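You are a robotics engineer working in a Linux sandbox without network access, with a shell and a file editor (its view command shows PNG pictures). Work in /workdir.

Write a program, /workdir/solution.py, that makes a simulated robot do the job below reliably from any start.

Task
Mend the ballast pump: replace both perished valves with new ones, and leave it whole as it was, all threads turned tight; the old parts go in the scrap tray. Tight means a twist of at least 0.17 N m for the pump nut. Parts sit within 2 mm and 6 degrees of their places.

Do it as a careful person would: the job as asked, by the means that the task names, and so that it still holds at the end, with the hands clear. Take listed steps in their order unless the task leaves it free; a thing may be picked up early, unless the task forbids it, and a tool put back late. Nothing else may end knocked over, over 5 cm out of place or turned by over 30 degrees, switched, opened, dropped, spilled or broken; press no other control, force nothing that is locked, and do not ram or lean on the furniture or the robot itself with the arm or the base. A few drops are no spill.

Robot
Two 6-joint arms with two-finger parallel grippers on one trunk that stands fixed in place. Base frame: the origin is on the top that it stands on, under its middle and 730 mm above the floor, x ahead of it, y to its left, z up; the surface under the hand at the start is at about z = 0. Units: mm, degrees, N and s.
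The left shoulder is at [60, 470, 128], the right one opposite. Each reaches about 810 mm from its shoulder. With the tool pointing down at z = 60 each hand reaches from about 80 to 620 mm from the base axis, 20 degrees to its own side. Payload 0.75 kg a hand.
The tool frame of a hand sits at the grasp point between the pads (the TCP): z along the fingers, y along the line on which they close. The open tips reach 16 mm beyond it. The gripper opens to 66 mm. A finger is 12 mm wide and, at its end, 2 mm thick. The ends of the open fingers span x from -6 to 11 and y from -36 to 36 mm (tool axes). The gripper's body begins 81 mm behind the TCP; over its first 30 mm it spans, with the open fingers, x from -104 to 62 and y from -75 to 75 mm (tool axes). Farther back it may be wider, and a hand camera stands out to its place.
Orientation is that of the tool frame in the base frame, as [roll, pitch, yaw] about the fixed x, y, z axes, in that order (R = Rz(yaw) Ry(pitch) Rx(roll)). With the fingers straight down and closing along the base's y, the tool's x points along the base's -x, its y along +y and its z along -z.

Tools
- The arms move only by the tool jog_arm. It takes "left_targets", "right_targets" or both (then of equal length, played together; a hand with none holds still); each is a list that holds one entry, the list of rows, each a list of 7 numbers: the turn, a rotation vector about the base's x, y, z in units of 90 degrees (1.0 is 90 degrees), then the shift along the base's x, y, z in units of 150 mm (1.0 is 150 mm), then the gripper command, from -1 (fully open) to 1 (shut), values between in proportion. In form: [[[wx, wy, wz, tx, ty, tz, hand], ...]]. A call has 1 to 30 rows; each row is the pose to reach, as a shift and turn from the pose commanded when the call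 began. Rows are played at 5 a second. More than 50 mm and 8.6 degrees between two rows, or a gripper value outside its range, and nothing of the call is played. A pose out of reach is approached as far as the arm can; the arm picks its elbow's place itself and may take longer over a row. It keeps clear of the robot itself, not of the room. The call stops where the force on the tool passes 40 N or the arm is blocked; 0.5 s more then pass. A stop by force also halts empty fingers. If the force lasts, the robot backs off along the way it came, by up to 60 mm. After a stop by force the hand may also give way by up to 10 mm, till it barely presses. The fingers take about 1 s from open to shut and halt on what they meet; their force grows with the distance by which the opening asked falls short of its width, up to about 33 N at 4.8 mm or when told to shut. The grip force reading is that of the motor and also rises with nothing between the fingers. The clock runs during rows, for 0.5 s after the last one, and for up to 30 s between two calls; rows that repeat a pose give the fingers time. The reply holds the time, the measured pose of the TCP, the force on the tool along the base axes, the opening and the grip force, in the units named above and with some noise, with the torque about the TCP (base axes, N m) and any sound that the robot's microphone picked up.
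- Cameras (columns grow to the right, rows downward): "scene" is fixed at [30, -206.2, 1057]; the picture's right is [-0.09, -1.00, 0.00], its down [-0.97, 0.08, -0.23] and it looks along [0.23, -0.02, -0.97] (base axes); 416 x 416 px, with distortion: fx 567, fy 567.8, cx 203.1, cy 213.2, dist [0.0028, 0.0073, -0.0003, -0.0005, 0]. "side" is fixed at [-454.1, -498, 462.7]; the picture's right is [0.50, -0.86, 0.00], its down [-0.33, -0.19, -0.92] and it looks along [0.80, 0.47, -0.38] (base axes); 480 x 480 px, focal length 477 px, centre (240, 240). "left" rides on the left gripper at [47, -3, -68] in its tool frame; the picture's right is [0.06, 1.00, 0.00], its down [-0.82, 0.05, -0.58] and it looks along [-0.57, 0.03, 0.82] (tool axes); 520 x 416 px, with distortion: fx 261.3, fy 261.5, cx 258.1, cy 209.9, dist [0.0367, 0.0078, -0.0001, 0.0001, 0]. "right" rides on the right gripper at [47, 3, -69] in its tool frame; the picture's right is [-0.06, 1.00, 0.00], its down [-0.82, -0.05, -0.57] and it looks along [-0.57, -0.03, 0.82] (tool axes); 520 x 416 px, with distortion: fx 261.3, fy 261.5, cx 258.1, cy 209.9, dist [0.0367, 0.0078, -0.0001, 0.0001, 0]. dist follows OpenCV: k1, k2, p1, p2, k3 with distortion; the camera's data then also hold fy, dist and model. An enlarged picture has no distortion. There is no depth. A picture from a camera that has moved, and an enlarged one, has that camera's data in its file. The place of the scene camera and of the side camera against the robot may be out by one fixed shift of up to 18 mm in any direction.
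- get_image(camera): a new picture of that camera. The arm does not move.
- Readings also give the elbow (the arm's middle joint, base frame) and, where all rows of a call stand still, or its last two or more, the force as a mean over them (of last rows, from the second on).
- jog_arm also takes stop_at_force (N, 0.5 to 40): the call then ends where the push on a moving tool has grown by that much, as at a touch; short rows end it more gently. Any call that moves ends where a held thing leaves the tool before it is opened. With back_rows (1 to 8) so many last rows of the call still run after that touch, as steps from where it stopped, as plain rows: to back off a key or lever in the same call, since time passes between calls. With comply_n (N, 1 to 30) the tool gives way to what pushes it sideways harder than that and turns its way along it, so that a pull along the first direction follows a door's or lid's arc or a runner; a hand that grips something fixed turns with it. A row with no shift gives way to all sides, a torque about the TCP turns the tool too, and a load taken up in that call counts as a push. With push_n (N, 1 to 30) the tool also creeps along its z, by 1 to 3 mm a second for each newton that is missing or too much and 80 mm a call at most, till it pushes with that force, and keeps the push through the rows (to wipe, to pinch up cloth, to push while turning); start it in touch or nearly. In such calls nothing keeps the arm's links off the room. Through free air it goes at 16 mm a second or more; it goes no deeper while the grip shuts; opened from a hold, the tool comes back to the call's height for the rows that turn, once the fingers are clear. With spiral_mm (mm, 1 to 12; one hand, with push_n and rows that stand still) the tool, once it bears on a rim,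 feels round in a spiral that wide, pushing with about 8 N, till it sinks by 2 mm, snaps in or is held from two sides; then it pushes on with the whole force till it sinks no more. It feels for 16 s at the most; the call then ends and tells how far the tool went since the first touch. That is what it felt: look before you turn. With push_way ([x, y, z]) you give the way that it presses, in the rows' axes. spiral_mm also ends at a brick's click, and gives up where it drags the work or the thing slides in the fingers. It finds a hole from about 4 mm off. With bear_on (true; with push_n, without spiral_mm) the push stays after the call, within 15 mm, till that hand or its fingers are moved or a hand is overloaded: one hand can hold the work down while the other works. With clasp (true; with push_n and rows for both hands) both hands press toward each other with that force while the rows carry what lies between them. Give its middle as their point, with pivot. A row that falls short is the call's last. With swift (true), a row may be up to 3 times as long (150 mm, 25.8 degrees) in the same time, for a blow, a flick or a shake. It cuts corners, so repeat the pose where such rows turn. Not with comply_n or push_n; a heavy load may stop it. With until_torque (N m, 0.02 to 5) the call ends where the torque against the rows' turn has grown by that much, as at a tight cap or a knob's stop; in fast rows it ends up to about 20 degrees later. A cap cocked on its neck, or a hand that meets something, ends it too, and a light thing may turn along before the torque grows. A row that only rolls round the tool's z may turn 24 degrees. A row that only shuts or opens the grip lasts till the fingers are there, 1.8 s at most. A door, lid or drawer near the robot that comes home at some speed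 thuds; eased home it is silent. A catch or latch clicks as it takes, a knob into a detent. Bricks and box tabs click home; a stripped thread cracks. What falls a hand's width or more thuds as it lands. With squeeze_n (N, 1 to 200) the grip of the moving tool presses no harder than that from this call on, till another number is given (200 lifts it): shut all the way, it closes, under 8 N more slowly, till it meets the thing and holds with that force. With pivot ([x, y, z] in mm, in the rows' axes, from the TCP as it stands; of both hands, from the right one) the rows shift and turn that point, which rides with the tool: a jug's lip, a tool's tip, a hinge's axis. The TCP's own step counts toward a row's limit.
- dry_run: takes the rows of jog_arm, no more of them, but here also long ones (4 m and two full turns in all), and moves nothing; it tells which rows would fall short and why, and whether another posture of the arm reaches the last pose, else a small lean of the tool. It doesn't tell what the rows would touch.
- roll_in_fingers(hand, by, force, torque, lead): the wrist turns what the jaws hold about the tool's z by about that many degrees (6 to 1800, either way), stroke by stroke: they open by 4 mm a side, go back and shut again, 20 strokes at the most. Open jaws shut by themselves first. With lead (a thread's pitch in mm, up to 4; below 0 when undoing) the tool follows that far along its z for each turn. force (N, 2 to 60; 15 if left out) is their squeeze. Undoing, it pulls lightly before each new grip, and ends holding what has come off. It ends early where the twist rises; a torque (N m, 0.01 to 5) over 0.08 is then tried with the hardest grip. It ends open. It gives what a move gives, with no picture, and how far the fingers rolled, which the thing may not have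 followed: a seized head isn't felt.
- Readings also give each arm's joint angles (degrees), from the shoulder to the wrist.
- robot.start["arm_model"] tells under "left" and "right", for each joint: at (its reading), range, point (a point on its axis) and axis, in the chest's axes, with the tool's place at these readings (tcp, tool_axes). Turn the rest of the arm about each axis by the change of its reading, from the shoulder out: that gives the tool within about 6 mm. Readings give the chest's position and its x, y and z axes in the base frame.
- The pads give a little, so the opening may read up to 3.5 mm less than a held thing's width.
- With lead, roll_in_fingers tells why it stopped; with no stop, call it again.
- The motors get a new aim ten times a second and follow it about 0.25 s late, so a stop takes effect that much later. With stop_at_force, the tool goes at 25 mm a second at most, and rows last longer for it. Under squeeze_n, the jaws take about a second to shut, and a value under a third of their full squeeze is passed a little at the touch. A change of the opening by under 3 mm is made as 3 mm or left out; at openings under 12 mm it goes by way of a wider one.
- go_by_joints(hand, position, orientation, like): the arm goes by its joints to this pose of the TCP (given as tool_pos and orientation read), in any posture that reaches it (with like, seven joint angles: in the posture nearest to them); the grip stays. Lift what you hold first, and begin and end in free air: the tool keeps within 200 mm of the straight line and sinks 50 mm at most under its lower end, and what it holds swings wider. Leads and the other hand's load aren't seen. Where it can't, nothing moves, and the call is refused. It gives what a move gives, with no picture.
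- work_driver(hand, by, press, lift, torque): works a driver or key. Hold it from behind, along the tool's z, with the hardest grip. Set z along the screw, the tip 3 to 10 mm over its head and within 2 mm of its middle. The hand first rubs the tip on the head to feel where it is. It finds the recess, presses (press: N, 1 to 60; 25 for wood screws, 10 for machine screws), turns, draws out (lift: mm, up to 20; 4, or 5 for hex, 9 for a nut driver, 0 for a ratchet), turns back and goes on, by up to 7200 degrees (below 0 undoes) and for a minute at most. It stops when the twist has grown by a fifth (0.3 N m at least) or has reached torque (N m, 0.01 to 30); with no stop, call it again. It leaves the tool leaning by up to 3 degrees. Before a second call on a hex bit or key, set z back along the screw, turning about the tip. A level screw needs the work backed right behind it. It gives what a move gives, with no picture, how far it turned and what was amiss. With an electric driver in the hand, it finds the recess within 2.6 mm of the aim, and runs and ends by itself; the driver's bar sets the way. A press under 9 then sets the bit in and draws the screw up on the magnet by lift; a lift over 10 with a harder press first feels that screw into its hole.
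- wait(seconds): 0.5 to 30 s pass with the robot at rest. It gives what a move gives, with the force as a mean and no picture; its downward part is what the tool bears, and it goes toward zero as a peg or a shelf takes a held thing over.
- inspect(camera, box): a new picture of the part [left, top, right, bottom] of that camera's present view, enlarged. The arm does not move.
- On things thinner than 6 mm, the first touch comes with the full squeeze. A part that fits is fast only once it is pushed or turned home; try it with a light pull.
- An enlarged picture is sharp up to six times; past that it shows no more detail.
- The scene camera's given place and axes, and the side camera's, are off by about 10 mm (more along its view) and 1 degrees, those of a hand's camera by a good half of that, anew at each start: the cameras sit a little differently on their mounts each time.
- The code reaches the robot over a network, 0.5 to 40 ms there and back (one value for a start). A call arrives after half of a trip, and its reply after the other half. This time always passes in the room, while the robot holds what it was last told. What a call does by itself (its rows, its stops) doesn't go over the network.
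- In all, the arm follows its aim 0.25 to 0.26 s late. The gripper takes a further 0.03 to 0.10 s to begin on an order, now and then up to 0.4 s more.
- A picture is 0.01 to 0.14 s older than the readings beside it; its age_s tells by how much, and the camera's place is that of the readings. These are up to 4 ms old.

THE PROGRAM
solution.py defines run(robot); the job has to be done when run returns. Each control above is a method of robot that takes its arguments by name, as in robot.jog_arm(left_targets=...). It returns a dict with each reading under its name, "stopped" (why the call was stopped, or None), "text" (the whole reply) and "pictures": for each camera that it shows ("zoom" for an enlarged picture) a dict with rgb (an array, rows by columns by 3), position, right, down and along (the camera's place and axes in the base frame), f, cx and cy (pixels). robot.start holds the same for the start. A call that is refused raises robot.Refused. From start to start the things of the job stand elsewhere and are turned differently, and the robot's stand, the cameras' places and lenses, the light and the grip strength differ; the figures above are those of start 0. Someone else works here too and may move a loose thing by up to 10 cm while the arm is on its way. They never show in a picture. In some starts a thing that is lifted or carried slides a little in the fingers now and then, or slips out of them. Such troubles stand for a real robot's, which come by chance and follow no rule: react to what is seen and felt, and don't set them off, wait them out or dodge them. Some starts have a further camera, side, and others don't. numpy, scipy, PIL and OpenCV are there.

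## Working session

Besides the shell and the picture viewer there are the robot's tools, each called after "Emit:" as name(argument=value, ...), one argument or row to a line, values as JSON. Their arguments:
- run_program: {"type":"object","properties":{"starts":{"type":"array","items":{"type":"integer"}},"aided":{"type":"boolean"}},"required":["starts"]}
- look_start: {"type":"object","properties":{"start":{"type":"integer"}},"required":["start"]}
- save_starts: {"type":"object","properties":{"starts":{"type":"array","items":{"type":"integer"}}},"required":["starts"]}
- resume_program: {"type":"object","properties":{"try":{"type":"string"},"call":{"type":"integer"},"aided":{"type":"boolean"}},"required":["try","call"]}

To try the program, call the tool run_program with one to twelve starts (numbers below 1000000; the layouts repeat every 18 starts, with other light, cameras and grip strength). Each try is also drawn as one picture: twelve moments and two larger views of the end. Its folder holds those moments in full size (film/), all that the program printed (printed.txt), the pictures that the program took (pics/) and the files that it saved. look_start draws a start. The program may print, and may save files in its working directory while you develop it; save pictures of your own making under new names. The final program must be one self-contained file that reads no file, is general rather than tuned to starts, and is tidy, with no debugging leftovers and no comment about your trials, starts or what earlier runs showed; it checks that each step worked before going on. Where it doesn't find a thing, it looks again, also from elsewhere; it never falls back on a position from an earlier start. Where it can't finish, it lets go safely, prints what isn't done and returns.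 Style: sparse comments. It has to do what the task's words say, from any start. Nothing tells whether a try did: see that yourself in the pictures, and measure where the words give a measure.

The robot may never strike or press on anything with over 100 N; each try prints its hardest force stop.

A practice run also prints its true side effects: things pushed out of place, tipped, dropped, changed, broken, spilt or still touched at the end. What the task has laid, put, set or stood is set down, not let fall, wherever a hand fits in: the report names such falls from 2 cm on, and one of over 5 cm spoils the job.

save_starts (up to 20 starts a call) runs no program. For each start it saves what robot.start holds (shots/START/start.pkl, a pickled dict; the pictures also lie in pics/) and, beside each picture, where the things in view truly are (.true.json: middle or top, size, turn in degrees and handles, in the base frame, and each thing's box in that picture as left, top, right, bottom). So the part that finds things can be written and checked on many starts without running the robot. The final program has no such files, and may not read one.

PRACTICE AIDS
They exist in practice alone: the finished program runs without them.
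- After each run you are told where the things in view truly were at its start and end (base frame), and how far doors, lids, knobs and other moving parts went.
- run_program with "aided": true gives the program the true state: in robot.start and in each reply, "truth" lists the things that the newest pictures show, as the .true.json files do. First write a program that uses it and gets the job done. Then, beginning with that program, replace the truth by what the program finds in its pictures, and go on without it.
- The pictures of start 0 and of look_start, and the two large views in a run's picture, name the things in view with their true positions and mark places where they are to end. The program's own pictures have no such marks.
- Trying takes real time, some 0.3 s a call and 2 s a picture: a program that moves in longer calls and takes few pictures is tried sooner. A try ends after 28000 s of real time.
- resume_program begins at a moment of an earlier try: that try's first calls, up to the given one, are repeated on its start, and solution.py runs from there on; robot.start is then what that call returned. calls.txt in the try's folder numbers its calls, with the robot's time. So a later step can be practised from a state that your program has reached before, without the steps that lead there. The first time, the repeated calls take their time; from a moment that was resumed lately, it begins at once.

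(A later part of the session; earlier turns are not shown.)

```bash
cd /workdir && cat src/f_job.py
```

```text
# ---------------------------------------------------------------- the job

TRAVEL = 155.0
ACROSS = -90 * DEG
ASKEW = -120 * DEG
STROKE = 160 * DEG
LEAD = 0.89
TIGHT, WRIST_FRICTION = 0.17, 0.05
ATTEMPTS = 6
OFF_CENTRE = (0, -22, 22, -42, 42)
PECKS = [(0, 0), (0, 0), *[(r * np.sin(k * np.pi / 3), r * np.cos(k * np.pi / 3)) for r in (0.9, 1.8) for k in range(6)]]
ON_BENCH = spread((8, 8, 0.7), (0.3, 0.3, 10))
ON_PUMP = spread((3, 3, 1.5), (0.25, 0.25, 1))
ON_STUDS = spread((1.5, 1.5, 4), (3, 3, 1.5))
SLID = spread((4, 0.3, 4), (0.3, 6, 0.3))
SLID_ROUND = spread((1, 0.3, 4), (0.3, 1.5, 0.3))
GRIPPED = spread((0.7, 0.2, 0.7), (0.2, 0.4, 0.2))


class Job:
    def __init__(self, robot):
        self.robot, self.arm = robot, Arm(robot, "right")
        self.eye, self.bench = Eye(robot, self.arm), Bench()
        self.pump = np.eye(4)
        self.nuts = [Part("nut", NUT, flat(0, y, 90), 8, 23.1, pad=0) for y in STUDS]
        self.stack = [Part("valve plate", PLATE, flat(0, 0, 45), 8, 41.3),
                      Part("pump head", HEAD, flat(0, 0, 59), 10, 41.3),
                      Part("clamp bar", BAR, flat(0, 0, 81), 7, 18.8)]
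        self.old, self.new = ([Part(name, valve(paint), flat(0, y, 38), 13.5, 15, BODY_TOP) for y in SOCKETS]
                              for name, paint in (("perished valve", "brown"), ("new valve", "orange")))
        self.tray = Part("scrap tray", TRAY)
        self.parts = [*self.old, *self.stack, *self.nuts, *self.new, self.tray]
        for part in (*self.new, self.tray):
            part.on = None

    def steps(self):
        yield "find the pump, the new valves and the tray", self.survey, ()
        for part in (*self.nuts, *self.stack[::-1]):
            yield f"take off the {part.name}", self.remove, (part,)
        for part in self.old:
            yield f"scrap a {part.name}", self.scrap, (part,)
        for part in self.new:
            yield f"fit a {part.name}", self.fit_valve, (part,)
        for part in self.stack:
            yield f"put back the {part.name}", self.put_back, (part,)
        for part in self.nuts:
            yield "screw on a nut", self.screw_on, (part,)
        for part in self.nuts:
            yield "tighten a nut", self.tighten, (part,)

    def persist(self, step, parts):
        """Do a step; after a mishap, find out how things stand and take it up from there."""
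        for attempt in range(ATTEMPTS):
            try:
                if attempt:
                    self.recover(parts, regrip=attempt % 2 == 0)
                return step(*parts)
            except (Trouble, self.robot.Refused) as trouble:
                print("Mishap:", trouble)
        raise Trouble("it went wrong too often")

    # What is where

    def where(self, part):
        frames = {"bench": np.eye(4), "pump": self.pump, "tray": self.tray.at, "hand": self.arm.pose}
        return frames[part.on] @ part.at

    def assembly(self):
        return PUMP + [solid for part in self.parts if part.on == "pump" for solid in moved(part.shape, part.at)]

    def placed(self, parts):
        return [solid for part in parts if part.on for solid in moved(part.shape, self.where(part))]

    def solids(self, *but):
        return ROBOT + moved(PUMP, self.pump) + self.placed(part for part in self.parts if part not in but)

    # Moving about

    def go(self, *targets, **options):
        stopped = self.arm.move(*targets, **options)
        if stopped:
            raise Trouble(f"the arm was stopped: {stopped}")

    def rise(self, height=TRAVEL):
        here = self.arm.pose
        if here[2, 3] < height - 8:
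            self.go(self.arm.attainable(shifted(here, z=height - here[2, 3])), step=12, hold=1)

    def travel(self, target):
        self.rise()
        self.go(self.arm.attainable(shifted(target, z=max(TRAVEL - target[2, 3], 0))))
        if target[2, 3] < TRAVEL:
            self.go(self.arm.attainable(target), step=15)

    def hover(self, target):
        if np.linalg.norm(gap(self.arm.pose, target)[:3]) > 15:
            self.travel(target)
        self.arm.settle(target, 1.5)

    def lower(self, target, heights, push=11.0):
        """Go down through these heights over target; the height at which something bears, else 0."""
        for height in heights:
            stopped = self.arm.move(shifted(target, z=height), step=4, free=False)
            if stopped or self.arm.force[2] > push:
                return self.arm.pose[2, 3] - target[2, 3]
        return 0.0

    # Looking

    def survey(self):
        arm, eye = self.arm, self.eye
        left = Arm(self.robot, "left")
        if left.pose[1, 3] < 330:
            left.move(downward(300, 450, 300, np.pi))
        scene = Picture(self.robot.get_image(camera="scene")["pictures"]["scene"])
        scene.mat = mat_tint([scene])
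        pictures = list(self.overview())
        eye.mat = mat_tint(pictures)
        eye.mount = fit_mount(pictures, arm.width, eye.mount)
        views = [self.find_pump([scene, *map(eye.register, pictures)])]
        for x, y, z, heading in ((0, 0, 215, 150), (0, 0, 215, 200), (0, 20, 190, 270), (0, 0, 190, 315)):
            self.pump = eye.calibrate(views, self.pump)
            target = self.pump @ downward(x, y, z, heading * DEG)
            if arm.reaches(target):
                self.go(target)
                pictures.append(eye.look())
                views += self.pump_views(pictures[-1:], spread(10, 3), 12)
        if len(views) < 3:
            raise Trouble("the pump is not seen clearly")
        self.pump = eye.calibrate(views, self.pump)
        views += self.pump_views(map(eye.register, pictures[:-3]), spread(3, 1), 8)
        self.pump = eye.calibrate(views, self.pump)
        pictures = list(map(eye.register, pictures))
        for part in (self.tray, *self.new):
            if not self.spot_in(part, pictures):
                self.search(part)
        for picture in pictures:
            self.bench.note(picture, self.solids(), clear_only=True)

    def overview(self):
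        self.rise(250)
        for x, y in ((370, -290), (260, -290), (140, -290), (20, -210), (140, -70), (260, -70), (370, -70)):
            target = downward(x, y, 250, np.pi)
            if self.arm.reaches(target):
                self.go(target)
                yield self.eye.look()

    def find_pump(self, pictures):
        """Look from above at each likely place till the pump fits there."""
        shape, turns = self.assembly(), [flat(0, 0, 0, yaw * DEG) for yaw in range(0, 360, 8)]
        for picture in pictures:
            for _, rough in best_first(sightings(picture, shape, turns))[:2]:
                x, y = rough[:2, 3]
                if not self.arm.reaches(downward(x - 10, y, 280, np.pi)):
                    continue
                self.go(downward(x - 10, y, 280, np.pi))
                close = self.eye.look()
                guesses = best_first(likeness(close, shape, shifted(turn, x, y), reach=70) for turn in turns)[:10]
                fits = [Fit(close, shape, likeness(close, shape, T, reach=14)[1], spread(20, 5), reach=14)
                        for _, T in guesses]
                self.pump = max(fits, key=lambda fit: fit.share * fit.count).pose
                for view in self.pump_views([close], spread(20, 5), 8, 0.68):
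                    return view
        raise Trouble("the pump is not found")

    def pump_views(self, pictures, slack, reach, share=0.6):
        fits = [(picture, Fit(picture, self.assembly(), self.pump, slack, reach=reach)) for picture in pictures]
        return [(picture.q, inverse(picture.camera) @ fit.pose) for picture, fit in fits
                if fit.share > share and fit.count > 80]

    def see_pump(self):
        """Correct the pump's place for the arm's present posture."""
        picture = self.eye.look()
        loose = self.placed(part for part in self.parts if part.on != "pump")
        fit = Fit(picture, self.assembly(), level(self.pump), ON_PUMP, loose)
        if fit.share < 0.45 or fit.count < 30:
            raise Trouble("the pump does not look as it should")
        self.pump = fit.pose
        return picture

    def measure(self, part, picture, guess, slack=ON_BENCH, reach=8):
        """The part's pose near guess, or None where the picture does not show it there."""
        others = self.solids(part)
        fit = Fit(picture, part.shape, guess, slack, others, reach)
        if fit.share > 0.5 and fit.count >= 10 and likeness(picture, part.shape, fit.pose, others)[0] > 0.1:
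            return fit.pose
        return None

    def spot_in(self, part, pictures):
        """Look for the part on the bench in these pictures."""
        rests = [flat(0, 0, 0, yaw * DEG) for yaw in ([0] if part.round else range(-90, 90, 10))]
        if part.shape is HEAD:
            rests += [rest @ flat(0, 0, 0, np.pi) for rest in rests]
        if part.on:
            rests = [flat(0, 0, 0, yaw_of(self.where(part))) @ rest for rest in rests]
        others = self.solids(part)[len(ROBOT):]
        found = [(score, T, picture) for picture in pictures for score, T in sightings(picture, part.shape, rests)
                 if score > 0.1 and distance(others, carry(T, [0, 0, 6])) > 4]
        for _, T, picture in best_first(found)[:5]:
            T = self.measure(part, picture, T)
            if T is not None:
                part.on, part.at = "bench", level(T)
                return True
        return False

    def search(self, part):
        if not any(self.spot_in(part, [picture]) for picture in self.overview()):
            raise Trouble(f"the {part.name} is not found")

    def locate(self, part):
        """Measure a part on the bench from here; whether it still lay about where it was."""
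        picture, before = self.eye.look(), part.at
        T = self.measure(part, picture, level(before))
        if T is not None:
            part.at = level(T, T[2, 3])
        elif not self.spot_in(part, [picture]):
            self.rise(250)
            if not self.spot_in(part, [self.eye.look()]):
                self.search(part)
            return False
        self.bench.note(picture, self.solids(), clear_only=True)
        return np.linalg.norm(gap(before, part.at)[:2]) < 15

    def refresh(self, part):
        if part.on != "pump":
            return self.locate(part)
        self.see_pump()
        return True

    def holds(self, part):
        return self.arm.opening == 0 and abs(self.arm.width - part.width) < 3

    def check_hold(self, part):
        """Measure how the part sits between the pads; a small change is likelier than a slide."""
        if not self.holds(part):
            raise Trouble(f"the {part.name} is not in the hand")
        picture, others, pads = self.eye.look(), self.solids(part), self.arm.pose @ part.pads
        held = inverse(part.pads) @ part.gripped
        shape = moved(part.shape, held)
        fit = Fit(picture, shape, pads, SLID_ROUND if part.round else SLID, others, 14)
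        if fit.share < 0.4 or fit.count < 6:
            raise Trouble(f"the {part.name} is not seen in the hand")
        slid = (abs(six(inverse(pads) @ fit.pose)) > spread(2.5, 2)).any()
        if not slid:
            fit = Fit(picture, shape, pads, GRIPPED, others, 8)
        part.at = inverse(self.arm.pose) @ fit.pose @ held
        if slid:
            part.gripped = part.at

    # Taking

    def best_grasp(self, part):
        """The grasp with the most room for the hand; an upright one in the middle if it will do."""
        T, others, options = self.where(part), self.solids(part), []
        if part.on == "pump":
            return part.grasp(ACROSS if self.arm.reaches(T @ part.grasp(ACROSS)) else -ACROSS)
        headings = np.arange(0, 360, 15) * DEG if part.round else (ACROSS, -ACROSS)
        for heading, lean, along in lattice(headings, np.arange(-36, 37, 12) * DEG, [0] if part.round else OFF_CENTRE):
            grasp = part.grasp(heading, lean, along)
            room = self.bench.clearance(carry(T @ grasp, hull(part.opening + 2)), others).min()
            awkward = abs(wrap(yaw_of(T @ grasp) - ASKEW if part.round else heading - ACROSS))
            if room > -6:
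                options.append((min(room, 12, 3 * room) - 1.5 * awkward - 30 * abs(lean) - abs(along) / 4, grasp))
        for margin in (12 * DEG, 5 * DEG):
            for _, grasp in best_first(options):
                if self.arm.reaches(shifted(T @ grasp, z=30), margin):
                    return grasp
        raise Trouble(f"the hand finds no room at the {part.name}")

    def reach_for(self, part):
        """Bring the open fingers round the part; the grasp chosen."""
        for _ in range(5):
            grasp = self.best_grasp(part)
            self.arm.opening = part.opening
            self.travel(shifted(self.where(part) @ grasp, z=75))
            if self.refresh(part):
                self.arm.settle(shifted(self.where(part) @ grasp, z=30), 1.0)
                if self.refresh(part):
                    self.descend(self.where(part) @ grasp)
                    return grasp
        raise Trouble(f"the {part.name} does not stay in its place")

    def descend(self, tool):
        self.arm.settle(shifted(tool, z=18), 1.0)
        if self.lower(tool, (12, 6, 0.5)) < 3:
            self.arm.settle(tool, 0.7, 5)
        if self.arm.pose[2, 3] > tool[2, 3] + 3.5:
            raise Trouble("the fingers met something")

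    def close_on(self, part):
        self.arm.grip(0)
        if not self.holds(part):
            raise Trouble(f"the fingers missed the {part.name}")

    def take(self, part):
        arm = self.arm
        if part.on == "hand":
            return
        if part in self.nuts and part.on == "pump":
            grasp = self.unscrew(part)
        else:
            grasp = self.reach_for(part)
            self.close_on(part)
        T, clear = self.where(part), 10.0
        if part.on == "pump":
            part.frame, clear = self.pump, clear + part.entry - part.at[2, 3]
        part.on, part.at = "hand", inverse(grasp)
        part.at[::2, 3] = (inverse(arm.pose) @ T)[::2, 3]
        part.gripped = part.at
        for height in np.arange(10, clear + 10, 10):
            self.go(shifted(T @ inverse(part.at), z=height), step=4, free=False)
            if arm.force[2] < -16:
                arm.grip(part.opening)
            if not self.holds(part):
                raise Trouble(f"the {part.name} does not come along")

    # Putting down

    def plan_spot(self, part, places, known):
        """The place nearest the pump that leaves room for the part and the hand."""
        yaws = np.arange(-180, 180, 30) * DEG
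        grasp = self.turned(part, np.eye(4)) if part.on == "hand" else part.grasp(ACROSS)
        hand = hull(part.opening + 2)
        points = np.vstack([part.footprint(), carry(grasp, hand), carry(part.grasp(ACROSS), hand)])
        room = self.bench.room_for(points + (0, 0, places[0, 2]), yaws, places * (1, 1, 0), known)
        cost = np.linalg.norm(places - self.pump[:3, 3], axis=1) / 25 + abs(wrap(yaws + 30 * DEG))[:, None]
        score = np.where(room > 3, np.minimum(room, 20) - cost, -np.inf)
        for k in np.argsort(-score, None)[:400]:
            turn, place = np.unravel_index(k, score.shape)
            T = flat(*places[place], yaws[turn])
            if np.isfinite(score[turn, place]) and self.arm.reaches(shifted(T @ grasp, z=45), 15 * DEG):
                return T
        raise Trouble(f"there is no room for the {part.name}")

    def plan_parking(self, parts):
        """Share out the bare mat, the big parts first, and keep the new valves within reach."""
        known = self.solids(*[part for part in self.parts if part.on == "hand"])
        known += [rod("mat", *part.at[:2, 3], 24, (0, 24)) for part in self.new if part.on == "bench"]
        places = lattice(np.arange(-36, 430, 12), np.arange(-400, 30, 12), [0])
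        for part in sorted(parts, key=lambda part: -len(part.footprint())):
            part.spot = self.plan_spot(part, places, known)
            reach = part.opening / 2 + 6
            known += moved([*part.shape, block("mat", (-reach, reach), (-8, 8), (0, 20))], part.spot)

    def choose_spot(self, part):
        """Settle on a place for the part that is seen to be bare."""
        waiting = [other for other in (*self.nuts, *self.stack) if other.on == "pump" and other is not part]
        for _ in range(5):
            if part.spot is None:
                self.plan_parking([part, *waiting])
            self.travel(shifted(part.spot @ part.grasp(ACROSS), z=150))
            self.bench.note(self.eye.look(), self.solids())
            if self.bench.clearance(carry(part.spot, part.footprint()), self.solids(part)).min() > 2:
                return
            part.spot = None
        raise Trouble(f"there is no room for the {part.name}")

    def turned(self, part, T, heading=ACROSS):
        """The tool's pose with the held part at T, turned about the vertical to suit the hand."""
        grasp = inverse(part.at)
        turn = heading - yaw_of(grasp)
        return T @ flat(0, 0, 0, turn if part.round else turn - wrap(turn, np.pi)) @ grasp

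    def set_down(self, part, T):
        self.travel(shifted(self.turned(part, T), z=45))
        self.check_hold(part)
        tool = self.turned(part, T)
        self.arm.settle(shifted(tool, z=28), 1.5)
        if self.lower(tool, (20, 12, 6, 2, 0, -2, -4, -6, -8), push=8) > 4:
            raise Trouble(f"the {part.name} does not come down")
        self.let_go(part, "bench", level(self.where(part), T[2, 3]))

    def let_go(self, part, on, at):
        self.arm.grip(part.opening)
        part.on, part.at = on, at
        self.go(shifted(self.arm.pose, z=30), step=6)

    def park(self, part):
        spot, part.spot = part.spot, None
        self.set_down(part, spot)
        self.locate(part)

    def remove(self, part):
        if part.on != "bench":
            self.choose_spot(part)
            self.take(part)
            self.park(part)

    def scrap(self, part):
        tray = self.tray
        if part.on == "tray":
            return
        self.take(part)
        for _ in range(4):
            places = carry(level(tray.at, 4), lattice((-20, 20), (-8, 0, 8), [0]))
            T = self.plan_spot(part, places, self.solids(part, tray) + moved(TRAY[1:], tray.at))
            self.travel(shifted(self.turned(part, T), z=140))
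            before = tray.at
            if self.locate(tray):
                self.set_down(part, level(tray.at @ inverse(before) @ T, 4))
                part.on, part.at = "tray", inverse(tray.at) @ part.at
                if self.measure(part, self.eye.look(), self.where(part)) is None:
                    raise Trouble(f"the {part.name} is not seen in the tray")
                return
        raise Trouble("the tray does not stay in its place")

    # The pump

    def mount(self, part, home=0.0):
        """Thread the part over its studs or into its socket, down to home mm over its seat."""
        arm, depth = self.arm, part.depth
        self.take(part)
        if tilt_of(part.at) > 15 * DEG or abs((inverse(part.at) @ part.pads)[1, 3]) > 12:
            self.choose_spot(part)
            self.park(part)
            self.take(part)
        self.pump = (self.old[self.new.index(part)] if part in self.new else part).frame

        def tool(x=0.0, y=0.0):
            seat = self.pump @ shifted(part.seat, x, y)
            if part.round:
                return self.turned(part, seat, ASKEW if part in self.nuts else ACROSS)
            return seat @ inverse(part.at)

        heights = [depth, *np.arange(depth - 3, home + 2, -5), *(home + np.array([1, -1, -3, -5]))]
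        self.travel(shifted(tool(), z=depth + 25))
        for x, y in PECKS:
            arm.settle(shifted(tool(x, y), z=depth + 12), 1.5)
            self.check_hold(part)
            arm.settle(shifted(tool(x, y), z=depth + 4), 0.4, 10)
            if self.lower(tool(x, y), heights) < home + min(4, 0.6 * (depth - home)):
                break
        else:
            raise Trouble(f"the {part.name} does not go on")
        self.let_go(part, "pump", shifted(part.seat, z=home))
        if not self.seated(part, self.see_pump()):
            raise Trouble(f"the {part.name} does not sit right")

    def seated(self, part, picture):
        T = self.measure(part, picture, self.where(part), ON_STUDS * (1, 1, 0.2 if part in self.new else 1, 1, 1, 1))
        return T is not None and (abs(gap(self.where(part), T)) < spread((2.5, 2.5, 3), 8 if part.round else 3)).all()

    def put_back(self, part):
        if part.on != "pump":
            self.mount(part)

    def fit_valve(self, part):
        """Seat the valve and turn it till its bill lies along the pump."""
        arm = self.arm
        self.put_back(part)
        for _ in range(8):
            turn = self.bill_turn(part)
            if abs(turn) < 3 * DEG:
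                return
            turn = np.clip(turn, -40 * DEG, 40 * DEG)
            self.descend(self.where(part) @ downward(0, 0, part.grip + 11, ACROSS + turn / 2))
            self.close_on(part)
            arm.roll(arm.q[5] + turn, 8 * DEG)
            self.let_go(part, "pump", part.seat)
        raise Trouble("a valve does not turn into line")

    def bill_turn(self, part):
        self.arm.opening = part.opening
        self.hover(shifted(self.where(part) @ part.grasp(ACROSS), z=30))
        picture = self.see_pump()
        if not self.seated(part, picture):
            raise Trouble("a new valve is not seen in its socket")
        u, v = picture.pixels(carry(self.where(part), [0, 0, 16])).astype(int).tolist()
        close = self.eye.look([u - 55, v - 44, u + 55, v + 44])
        fit = Fit(close, part.shape, self.where(part), spread((2, 2, 0.5), (0.5, 0.5, 0.01)), self.solids(part), 20)
        return ridge_turn(close, fit.pose)

    # The nuts

    def nut_grasp(self, nut):
        """The grasp for the wrist's present turn, with the fingertips well over the clamp bar."""
        lift = max(3.5 - (nut.at - nut.seat)[2, 3], 0)
        return shifted(nut.grasp(yaw_of(inverse(self.where(nut)) @ self.arm.pose)), z=lift)

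    def reach_nut(self, nut, start):
        self.arm.opening = nut.opening
        self.hover(shifted(self.where(nut) @ nut.grasp(ASKEW), z=28))
        self.see_pump()
        self.arm.roll(start)
        self.descend(self.where(nut) @ self.nut_grasp(nut))

    def stroke(self, nut, start, **options):
        """Take a new grip with the wrist at start and turn the nut as far as the wrist goes."""
        arm = self.arm
        if arm.opening == 0:
            arm.grip(nut.opening)
            if arm.roll(start, until_torque=0.3):
                raise Trouble("the open fingers met something")
        arm.settle(self.where(nut) @ self.nut_grasp(nut), 0.7, 4)
        self.close_on(nut)
        stopped = arm.roll(-start, **options)
        nut.at = shifted(nut.at, z=max(LEAD * np.sign(start), nut.seat[2, 3] - nut.at[2, 3]))
        return stopped

    def unscrew(self, nut):
        self.reach_nut(nut, STROKE)
        while True:
            if self.stroke(nut, STROKE):
                raise Trouble("the nut does not turn")
            if nut.at[2, 3] > 97.5:
                nut.at = shifted(nut.seat, z=7)
                return self.nut_grasp(nut)

    def screw_on(self, nut):
        if nut.on != "pump":
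            self.mount(nut, 7)
        self.reach_nut(nut, -STROKE)
        for _ in range(14):
            if self.stroke(nut, -STROKE, step=13 * DEG, until_torque=0.12):
                return self.let_go(nut, "pump", nut.seat)
        raise Trouble("the nut does not come down")

    def tighten(self, nut):
        """Turn on in small steps till the wrist reads a safe margin over the twist asked for."""
        arm, twists = self.arm, [0.0, 0.0]
        self.reach_nut(nut, -50 * DEG)
        self.close_on(nut)
        while len(twists) < 50 and np.mean(twists[-3:]) < TIGHT * 1.6 + WRIST_FRICTION:
            arm.jog([arm.aim + np.r_[np.zeros(5), 2 * DEG]] * 3)
            twists.append(arm.twist)
        self.let_go(nut, "pump", nut.seat)
        if np.convolve(twists, np.ones(3) / 3, "valid").max() < TIGHT * 1.25 + WRIST_FRICTION:
            raise Trouble("the nut is not tight")
        if not self.seated(nut, self.see_pump()):
            raise Trouble("the nut is tight but not down")

    # Mishaps

    def recover(self, parts, regrip):
        """Draw back, and find out where the part in work now is."""
        for part in parts:
            if part.on == "hand" and self.holds(part):
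                self.rise()
                if regrip:
                    self.choose_spot(part)
                    self.park(part)
                return
            self.arm.grip(part.opening)
            self.rise()
            if part.on == "bench":
                self.travel(shifted(self.where(part) @ downward(0, 0, 200, np.pi - yaw_of(part.at))))
                self.locate(part)
            else:
                self.find_lost(part)

    def find_lost(self, part):
        self.arm.opening = OPEN
        self.rise(200)
        here = self.eye.look()
        if self.spot_in(part, [here]):
            return
        self.travel(shifted(self.pump @ part.seat @ part.grasp(ACROSS), z=75))
        picture = self.eye.look()
        for height in np.arange(0, part.depth + 1, 7):
            T = self.measure(part, picture, self.pump @ shifted(part.seat, z=height), ON_STUDS)
            if T is not None:
                part.on, part.at = "pump", shifted(part.seat, z=max((inverse(self.pump) @ T - part.seat)[2, 3], 0))
                return
        self.search(part)


def run(robot):
    job = Job(robot)
    for _, step, parts in job.steps():
        job.persist(step, parts)
```

```bash
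cd /workdir && cat src/c_solids.py src/d_sight.py
```

```text
# ---------------------------------------------------------------- solids

class Solid:
    """A box, or a cylinder along its own z, that is painted in one colour."""

    def __init__(self, paint, half, at, round_=False, traced=True):
        self.paint, self.half, self.at, self.round, self.traced = paint, half, at, round_, traced

    def depth(self, eye, rays):
        """How far along each ray the solid begins."""
        eye, rays = carry(inverse(self.at), eye), rays @ self.at[:3, :3]
        rays = np.where(abs(rays) < 1e-9, 1e-9, rays)
        a, b = (-self.half - eye) / rays, (self.half - eye) / rays
        near, far = np.minimum(a, b), np.maximum(a, b)
        if self.round:
            qa = (rays[:, :2] ** 2).sum(1)
            qb = rays[:, :2] @ eye[:2]
            disc = qb ** 2 - qa * (eye[:2] @ eye[:2] - self.half[0] ** 2)
            root = np.sqrt(np.maximum(disc, 0))
            enter = np.where(disc > 0, np.maximum(near[:, 2], (-qb - root) / qa), np.inf)
            leave = np.minimum(far[:, 2], (-qb + root) / qa)
        else:
            enter, leave = near.max(1), far.min(1)
        return np.where((enter <= leave) & (enter > 0), enter, np.inf)

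    def distance(self, points):
        """Signed distance of points from the surface."""
        points = carry(inverse(self.at), points)
        beyond = abs(points) - self.half
        if self.round:
            beyond = np.stack([np.hypot(points[..., 0], points[..., 1]) - self.half[0], beyond[..., 2]], -1)
        return np.linalg.norm(np.maximum(beyond, 0), axis=-1) + np.minimum(beyond.max(-1), 0)

    def outline(self, eye, step):
        """Points, tangents and outward normals of the outline seen from eye."""
        eye = carry(inverse(self.at), eye)
        points, tangents = self.rims(eye, step) if self.round else self.edges(eye, step)
        normals = unit(np.cross(tangents, points - eye))
        normals *= np.sign((normals * points).sum(1))[:, None]
        return carry(self.at, points), tangents @ self.at[:3, :3].T, normals @ self.at[:3, :3].T

    def edges(self, eye, step):
        """The level edges of a box, short of its rounded corners."""
        points, tangents = [np.zeros((0, 3))], [np.zeros((0, 3))]
        for k in (0, 1):
            reach = self.half[k] - 3
            n = int(min(2 * reach / step, 40))
            for side, end in ((1, 1), (1, -1), (-1, 1), (-1, -1)):
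                if n > 0 and (side * eye[1 - k] > self.half[1 - k]) != (end * eye[2] > self.half[2]):
                    p = np.tile(self.half * (side, side, end), (n, 1))
                    p[:, k] = ((np.arange(n) + 0.5) * 2 / n - 1) * reach
                    points.append(p)
                    tangents.append(np.tile(np.eye(3)[k], (n, 1)))
        return np.vstack(points), np.vstack(tangents)

    def rims(self, eye, step):
        radius, _, height = self.half
        n = int(np.clip(2 * np.pi * radius / step, 16, 48))
        angle = np.arange(n) * 2 * np.pi / n
        out = np.c_[np.cos(angle), np.sin(angle), np.zeros(n)]
        points, tangents = [], []
        for end in (1, -1):
            keep = (out @ eye > radius) != (end * eye[2] > height)
            points.append(out[keep] * radius + (0, 0, end * height))
            tangents.append(np.cross([0, 0, 1], out[keep]))
        off = np.hypot(*eye[:2])
        n = int(min(2 * height * off / np.linalg.norm(eye) / step, 20))
        if n and off > radius:
            z = ((np.arange(n) + 0.5) * 2 / n - 1) * height
            for side in (1, -1):
                a = np.arctan2(eye[1], eye[0]) + side * np.arccos(radius / off)
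                points.append(np.c_[np.full(n, np.cos(a) * radius), np.full(n, np.sin(a) * radius), z])
                tangents.append(np.tile([0.0, 0, 1], (n, 1)))
        return np.vstack(points), np.vstack(tangents)


def block(paint, x, y, z, at=np.eye(4), **more):
    low, high = np.array([x, y, z], float).T
    return Solid(paint, (high - low) / 2, at @ pose((high + low) / 2), **more)


def rod(paint, x, y, radius, z, **more):
    return block(paint, (x - radius, x + radius), (y - radius, y + radius), z, round_=True, **more)


def moved(shape, T):
    return [Solid(s.paint, s.half, T @ s.at, s.round, s.traced) for s in shape]


def cast(solids, eye, rays):
    """Index of the solid that each ray meets first (-1: none)."""
    depths = [solid.depth(eye, rays.reshape(-1, 3)) for solid in solids]
    return (np.argmin([np.full(rays[..., 0].size, 1e9), *depths], 0) - 1).reshape(rays.shape[:-1])


def distance(solids, points):
    return np.min([solid.distance(points) for solid in solids], 0)


def corners(shape):
    return np.vstack([carry(solid.at, lattice(*[(-h, h) for h in solid.half])) for solid in shape])


# Log brightness, log red/green and log blue/green, each against the mat's.
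PAINTS = {
    "mat": (0, 0, 0), "wood": (-0.17, 0.33, -0.14), "black": (-1.0, 0.18, 0.1), "hole": (-1.9, 0.15, 0.1),
    "green": (-0.73, -0.58, -0.2), "white": (0.21, 0.18, 0.1), "steel": (0, 0.15, 0.15),
    "brass": (-0.2, 0.26, -0.22), "orange": (-0.5, 0.92, -0.5), "red": (-0.44, 0.9, 0.07),
    "brown": (-1.0, 0.41, -0.04),
}

ALONG_X = pose(turn=(0, np.pi / 2, 0))
STUDS, SOCKETS = (-45.0, 45.0), (-17.0, 17.0)
STUD_TOP, BODY_TOP = 101.0, 45.0


def holes(places, radius, z):
    return [rod("hole", 0, y, radius, (z - 0.1, z + 0.05)) for y in places]


def valve(paint):
    return [rod(paint, 0, 0, 7.9, (0, 15.6)), block(paint, (-2, 2), (-3.2, 3.2), (15.6, 23), traced=False)]


# The pump's frame lies on the bench between the studs, with x toward the motor.
PUMP = [block("wood", (-34.3, 81.2), (-65.7, 65.7), (0, 8.8)),
        block("black", (-22.5, 22.5), (-55.5, 55.5), (8.8, 42), traced=False),
        block("black", (-23, 23), (-56, 56), (42, BODY_TOP)),
        rod("steel", 0, 0, 16, (20, 72), at=pose((0, 0, 26)) @ ALONG_X, traced=False),
        *[rod("steel", 0, y, 3, (BODY_TOP, STUD_TOP), traced=False) for y in STUDS]]
PLATE = [block("green", (-21, 21), (-55, 55), (0, 14)), *holes(SOCKETS, 5, 14), *holes(STUDS, 3.5, 14)]
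HEAD = [block("white", (-21, 21), (-55, 55), (0, 22)), *holes(STUDS, 3.5, 22),
        *[rod("brass", 0, y, 4, (-39, -21), at=pose((0, 0, 11)) @ ALONG_X, traced=False) for y in SOCKETS]]
BAR = [block("steel", (-10, 10), (-55, 55), (0, 9))]
NUT = [rod("brass", 0, 0, 12, (1.2, 12.2))]
TRAY = [block("red", (-55, 55), (-42.5, 42.5), (0, 4)),
        *[block("red", (x - 3, x + 3), (-42.5, 42.5), (4, 22)) for x in (-52, 52)],
        *[block("red", (-55, 55), (y - 3, y + 3), (4, 22)) for y in (-39.5, 39.5)]]
ROBOT = [rod("black", 0, 0, 55, (0, 60)), rod("black", 0, 0, 42, (0, 220)),
         rod("black", 60, -470, 130, (0, 25)), rod("black", 60, -470, 90, (0, 260))]


# ---------------------------------------------------------------- pictures

def tint(rgb):
    r, g, b = np.moveaxis(np.log(rgb + 6.0), -1, 0)
    return np.stack([(r + g + b) / 3, r - g, b - g], -1)


def mat_tint(pictures):
    """The commonest greenish tint."""
    tints = np.vstack([tint(picture.soft[::4, ::4]).reshape(-1, 3) for picture in pictures])
    tints = tints[(tints[:, 1] + tints[:, 2] < -0.12) & (tints[:, 0] > 3.8)]
    if len(tints) < 100:
        raise Trouble("the mat is not in view")
    centre = np.median(tints, 0)
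    for width in (0.15, 0.08, 0.04):
        weight = np.exp(-((tints - centre)[:, 1:] ** 2).sum(1) / width ** 2)
        centre = weight @ tints / weight.sum()
    return centre


def resemblance(tints, paint):
    """From 0 to 1: how like the paint these tints are."""
    mean = np.array(PAINTS[paint])
    width = np.r_[0.7, 0.05 + 0.2 * abs(mean[1:])]
    return np.exp(-(((tints - mean) / width) ** 2).sum(-1) / 2)


def colour_step(inside, outside):
    """Weights that turn the change of tint across an edge into 1, and the weight of any brightness step."""
    if {inside, outside} == {"steel", "white"}:
        return np.zeros(3), 3.0
    change = np.subtract(PAINTS[outside], PAINTS[inside])
    weighted = change * (0.15, 1, 1)
    return weighted / (weighted @ change), 0.0


class Picture:
    def __init__(self, data):
        self.soft = cv2.GaussianBlur(np.asarray(data["rgb"], np.float32), (0, 0), 0.6)
        self.size = np.array(self.soft.shape[1::-1])
        self.focal = np.array([data["f"], data.get("fy", data["f"])], float)
        self.centre = np.array([data["cx"], data["cy"]], float)
        self.k = np.asarray(data.get("dist", np.zeros(5)), float)[:2]
        self.camera = pose(data["position"], turn_of(np.c_[data["right"], data["down"], data["along"]]))
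        self.mat = np.zeros(3)
        self.wedges = []

    @property
    def eye(self):
        return self.camera[:3, 3]

    def pixels(self, points):
        points = carry(inverse(self.camera), points)
        x = points[..., :2] / np.maximum(points[..., 2:], 1e-3)
        r2 = np.minimum((x ** 2).sum(-1, keepdims=True), 9)
        return x * (1 + self.k[0] * r2 + self.k[1] * r2 ** 2) * self.focal + self.centre

    def rays(self, pixels):
        x = bent = (np.asarray(pixels, float) - self.centre) / self.focal
        for _ in range(4):
            r2 = (x ** 2).sum(-1, keepdims=True)
            x = bent / (1 + self.k[0] * r2 + self.k[1] * r2 ** 2)
        return unit(np.concatenate([x, np.ones_like(x[..., :1])], -1)) @ self.camera[:3, :3].T

    def ground(self, pixels, z):
        """Where the pixels' rays come down to height z."""
        rays = self.rays(pixels)
        return self.eye + rays * (z - self.eye[2]) / np.minimum(rays[..., 2:], -0.05)

    def colours(self, pixels):
        at = np.clip(pixels - 0.5, -1, 2000).astype(np.float32).reshape(len(pixels), -1, 2)
        found = cv2.remap(self.soft, at[..., 0], at[..., 1], cv2.INTER_LINEAR, borderMode=cv2.BORDER_REPLICATE)
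        return found.reshape(*pixels.shape[:-1], 3)

    def tints(self, pixels):
        return tint(self.colours(pixels)) - self.mat

    def clear(self, pixels, margin=4.0):
        """Which pixels lie inside the picture and off the fingers."""
        ok = ((pixels > margin) & (pixels < self.size - margin)).all(-1)
        rays = self.rays(np.clip(pixels, 0, self.size)) @ self.camera[:3, :3]
        for planes in self.wedges:
            ok &= (rays @ planes.T).max(-1) > margin / self.focal[0]
        return ok


class Trace:
    """The visible outline of a shape in a picture, with the colour step expected across it."""

    def __init__(self, picture, shape, T, others):
        solids, found = moved(shape, T), []
        for k, solid in enumerate(solids):
            if solid.traced:
                step = 4 * np.linalg.norm(solid.at[:3, 3] - picture.eye) / picture.focal[0]
                p, t, n = solid.outline(picture.eye, step)
                found.append([p, t, n, np.full(len(p), k)])
        p, t, n, owner = map(np.concatenate, zip(*found))
        at = picture.pixels(p)
        along = unit(picture.pixels(p + 0.1 * t) - at)
        normal = np.c_[along[:, 1], -along[:, 0]]
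        normal *= np.sign(((picture.pixels(p + 0.1 * n) - at) * normal).sum(1))[:, None]
        keep = picture.clear(at)
        p, at, normal, owner = p[keep], at[keep], normal[keep], owner[keep]

        solids += list(others)
        probes = at[:, None] + np.array([-3, -1.2, 1.2, 3])[:, None] * normal[:, None]
        met = cast(solids, picture.eye, picture.rays(probes))
        seen = np.array([solid.paint for solid in solids] + ["mat"])[met]
        keep = ((met[:, 1] == owner) & (seen[:, 0] == seen[:, 1]) & (seen[:, 2] == seen[:, 3])
                & (seen[:, 1] != seen[:, 2]))
        self.points, self.at, self.normal = carry(inverse(T), p[keep]), at[keep], normal[keep]
        steps = [colour_step(*sides) for sides in seen[keep, 1:3]]
        self.step = np.array([step[0] for step in steps]).reshape(-1, 3)
        self.loose = np.array([step[1] for step in steps])

    def response(self, change):
        """How well changes of tint (one row per outline point) match the expected step."""
        return np.einsum("nkc,nc->nk", change, self.step) + self.loose[:, None] * abs(change[..., 0])

    def slide(self, picture, reach):
        """The shift in the picture, within reach pixels, that best lays the outline on edges."""
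        shifts = lattice(*[np.arange(-reach, reach + 0.1, 1.0 if reach < 15 else 2.0)] * 2)
        at, side = self.at[:, None] + shifts, 2.5 * self.normal[:, None]
        score = np.clip(self.response(picture.tints(at + side) - picture.tints(at - side)), 0, 0.7).mean(0)
        return shifts[np.argmax(score - 0.02 * (shifts ** 2).sum(1) / reach ** 2)]

    def offsets(self, picture, reach):
        """Distance along each normal to the edge found there, and the strength of that edge."""
        steps = np.arange(-2 * reach - 6, 2 * reach + 7) / 2
        colours = picture.colours(self.at[:, None] + steps[:, None] * self.normal[:, None])
        tints = tint(colours)
        response = self.response(tints[:, 9:-3] - tints[:, 3:-9])
        best = np.argmax(np.minimum(response, 0.8 + 0.2 * response) * (1 - 0.4 * (steps[6:-6] / reach) ** 2), 1)
        rows = np.arange(len(best))
        strength = np.where((best > 0) & (best < 4 * reach), response[rows, best], 0)
        window = colours[rows[:, None], best[:, None] + np.arange(2, 11)]
        span = window[:, -1] - window[:, 0]
        share = np.einsum("nkc,nc->nk", window - window[:, :1], span) / ((span ** 2).sum(1)[:, None] + 1)
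        return steps[best + 6] + 2.25 - np.clip(share, 0, 1).sum(1) / 2, strength


class Fit:
    """The pose of a shape that lays its outline on the picture's edges.

    slack is the uncertainty of guess along and about the shape's own axes; count is the
    number of outline points that found their edge, and share their part of all."""

    def __init__(self, picture, shape, guess, slack, others=(), reach=8):
        self.pose, self.share, self.count = guess, 0.0, 0
        self.guess, self.prior = guess, np.diag(1 / slack ** 2)
        for span in (reach, 6, 4, 3, 3) if reach > 6 else (reach, 3, 3):
            trace = self.trace = Trace(picture, shape, self.pose, others)
            if len(trace.at) < 8:
                return
            if span > 6:
                offsets = trace.normal @ trace.slide(picture, reach)
                self.settle(picture, offsets, np.ones(len(offsets)), 3 + abs(offsets).max(), stiff=True)
            else:
                offsets, strength = trace.offsets(picture, span)
                weight = np.clip((strength - 0.12) / 0.4, 0, 1)
                miss = self.settle(picture, offsets, weight, max(span / 4, 0.6))
        self.good = (weight > 0.1) & (abs(miss) < 1.0)
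        self.share, self.count = self.good.mean(), int(self.good.sum())

    def settle(self, picture, offsets, weight, width, stiff=False):
        trace = self.trace
        aim = (trace.at * trace.normal).sum(1) + offsets
        noise = 0.35 * np.sqrt(1 + len(aim) / 30)
        prior = self.prior + (np.diag(1 / spread(1e3, 1.0) ** 2) if stiff else 0)

        def misses(step):
            points = carry(self.pose @ pose(step[:3], step[3:]), trace.points)
            return (picture.pixels(points) * trace.normal).sum(1) - aim

        for scale in (3, 3, 1, 1, 1, 1):
            miss, slope = linearised(misses, np.zeros(6))
            w = weight / (1 + (miss / (scale * width)) ** 2) ** 2 / noise ** 2
            pull = (slope.T * w) @ miss + prior @ six(inverse(self.guess) @ self.pose)
            step = -np.linalg.solve((slope.T * w) @ slope + prior, pull)
            self.pose = self.pose @ pose(step[:3], step[3:])
        return misses(np.zeros(6))


def likeness(picture, shape, T, others=(), reach=0.0):
    """How well the colours agree with the shape at T, shifted by up to reach mm; and that shifted pose."""
    solids = moved(shape, T)
    box = picture.pixels(corners(solids))
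    low, high = np.clip([box.min(0), box.max(0)], 0, picture.size)
    margin = 2 + 0.12 * (high - low).max()
    pixels = lattice(*np.linspace(low - margin, high + margin, 26).T)
    pixels = pixels[picture.clear(pixels)]
    met = cast(solids + list(others), picture.eye, picture.rays(pixels))
    own = (met >= 0) & (met < len(solids))
    if own.sum() < 25:
        return 0.0, T
    middle = solids[0].at[:3, 3]
    moves = lattice(*[np.linspace(-reach, reach, 11 if reach else 1)] * 2, [0])
    tints = picture.tints(pixels[:, None] + picture.pixels(middle + moves) - picture.pixels(middle))
    paints = np.array([solid.paint for solid in solids])[met[own]]
    names, counts = np.unique(paints[paints != "hole"], return_counts=True)
    inside = [resemblance(tints[own][paints == name], name).mean(0) for name in names]
    score = np.average(inside, 0, np.sqrt(counts))
    if (met < 0).any():
        score -= resemblance(tints[met < 0], solids[0].paint).mean(0)
    return score.max(), shifted(T, *moves[score.argmax()])


def sightings(picture, shape, rests, others=()):
    """Poses in which the shape may stand in the picture, each with its likeness.

    rests are the poses to try, at the origin; they are moved to each patch of the shape's main colour."""
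    main = shape[0]
    pixels = lattice(*[np.arange(n) + 0.5 for n in picture.size[::-1]])[:, ::-1].reshape(*picture.size[::-1], 2)
    tints = picture.tints(pixels)
    mask = (resemblance(tints, main.paint) > 0.3) & picture.clear(pixels, 1)
    mask = cv2.morphologyEx(mask.astype(np.uint8), cv2.MORPH_OPEN, np.ones((2, 2)))
    _, labels, stats, centres = cv2.connectedComponentsWithStats(mask)
    size = np.ptp(corners(shape), axis=0)
    found = []
    for label in range(1, len(stats)):
        middle = picture.ground(centres[label] + 0.5, (rests[0] @ main.at)[2, 3])
        scale = picture.focal[0] / np.linalg.norm(middle - picture.eye)
        if not (0.15 < stats[label, 4] / (size[0] * size[1] * scale ** 2) < 5 and in_reach(middle)):
            continue
        patch = (labels == label).astype(np.uint8)
        border = cv2.dilate(patch, np.ones((13, 13))) > cv2.dilate(patch, np.ones((5, 5)))
        if not others and resemblance(tints[border], "mat").mean() < 0.15:
            continue
        poses = [shifted(rest, *(middle - (rest @ main.at)[:3, 3])[:2]) for rest in rests]
        found.append(max((likeness(picture, shape, T, others, 0.25 * size.max()) for T in poses), key=lambda s: s[0]))
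    return found


def ridge_turn(picture, T):
    """How far the duckbill of the valve at T is turned from the y axis, in an enlarged picture."""
    wedge = np.array([(x * half, y * 3.2, z) for half, z in ((3.2, 16.5), (0.65, 23))
                      for x, y in ((1, 1), (-1, 1), (-1, -1), (1, -1))])
    edges = np.array([pair for k in range(4) for pair in ((k, (k + 1) % 4), (k + 4, (k + 1) % 4 + 4), (k, k + 4))])
    scale = picture.focal[0] / np.linalg.norm(picture.eye - T[:3, 3])
    shifts = lattice(*[np.linspace(-0.5, 0.5, 9) * scale] * 2)
    turns, scores = np.arange(-90, 90, 1.5) * DEG, []
    for turn in turns:
        start, end = picture.pixels(carry(T @ flat(0, 0, 0, turn), wedge))[edges.T]
        at = start[:, None] + np.linspace(0.1, 0.9, 12)[:, None] * (end - start)[:, None]
        at = (at[:, :, None] + shifts).reshape(len(edges), -1, 2)
        side = 2 * unit(end - start)[:, None, ::-1] * (1, -1)
        step = (picture.tints(at + side) - picture.tints(at - side))[..., 0].reshape(len(edges), 12, -1)
        scores.append((np.linalg.norm(end - start, axis=1) @ np.sqrt(abs(step.mean(1)))).max())
    return turns[np.argmax(scores)]


def in_reach(point):
    return -90 < point[0] < 520 and -480 < point[1] < 160


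# ---------------------------------------------------------------- the hand

def finger_edges(width):
    """For each finger, the corners of its outline as the hand camera sees it, in tool axes."""
    y = width / 2 - 0.12
    points = np.array([(15.5, y + 17.9, -20), (8.3, y + 1.8, 16), (8.3, y, 16), (-1.6, y, 16), (-19.8, y + 5.1, -34)])
    return [points * (1, -1, 1), points]


def finger_wedges(mount, width):
    wedges = []
    for points in finger_edges(width):
        seen = carry(inverse(mount), points)
        planes = unit(np.cross(seen[:-1], seen[1:]))
        wedges.append(planes * -np.sign(planes @ seen.mean(0))[:, None])
    return wedges


def hull(opening):
    """Points on the underside of the hand, in tool axes."""
    levels = [(16, (-2, 9), 2), (6, (-6, 11), 6.5), (-6, (-10, 2, 13), 12), (-20, (-15, 0, 16), 18),
              (-40, (-22, 0, 20), 27), (-60, (-25, 0, 23), 35)]
    finger = np.vstack([lattice(xs, opening / 2 + np.array([1.6 - z / 10, out]), [z]) for z, xs, out in levels])
    body = lattice(np.linspace(-104, 62, 14), np.linspace(-75, 75, 13), [-81])
    return np.vstack([finger, finger * (1, -1, 1), body, lattice((35, 60), (-18, 0, 24), [-60])])


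def fit_mount(pictures, width, nominal):
    """The hand camera's pose on the tool, from the outline of the fingers in its pictures."""
    def outline(error):
        pictures[0].camera = nudged(nominal, error)
        points, normals = [], []
        for sign, edge in zip((-1, 1), finger_edges(width)):
            for k, n in ((0, 30), (2, 8), (3, 30)):
                share = np.linspace(0.06, 0.94, n)[:, None] + np.array([0, 0.01])[:, None, None]
                at, ahead = pictures[0].pixels(edge[k] + share * (edge[k + 1] - edge[k]))
                points.append(at)
                normals.append(unit(ahead - at)[:, ::-1] * (-sign, sign))
        return np.vstack(points), np.vstack(normals)

    slack, error = spread(6, 0.5), np.zeros(6)
    for reach in (45, 30, 16, 8, 4, 2, 2):
        at, normal = outline(error)
        steps = np.arange(-2 * reach - 6, 2 * reach + 7) / 2
        across = at[:, None] + steps[:, None] * normal[:, None]
        grey = np.median([picture.colours(across).mean(-1) for picture in pictures], 0)
        rise = np.log(grey[:, 10:-2] + 8) - np.log(grey[:, 2:-10] + 8)
        best = rise.argmax(1)
        window = np.take_along_axis(grey, best[:, None] + np.arange(1, 12), 1)
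        share = (window - window[:, :1]) / np.maximum(window[:, -1:] - window[:, :1], 1)
        edge = at + normal * (steps[best + 6] + 2.75 - np.clip(share, 0, 1).sum(1) / 2)[:, None]
        ok = (rise.max(1) > 0.3) & ((edge > 5) & (edge < pictures[0].size - 5)).all(1)
        for scale in (2.0, 1.0, 0.4, 0.2):
            miss, slope = linearised(lambda e: ((outline(e)[0] - edge) * normal).sum(1)[ok], error)
            w = 4 / (1 + (miss / (scale * reach)) ** 2) ** 2
            error = error - np.linalg.solve((slope.T * w) @ slope + np.diag(slack ** -2.0),
                                            (slope.T * w) @ miss + error / slack ** 2)
    if (abs(miss) < 0.8).sum() < 0.5 * len(at):
        raise Trouble("the fingers are not seen clearly")
    return nudged(nominal, error)
```

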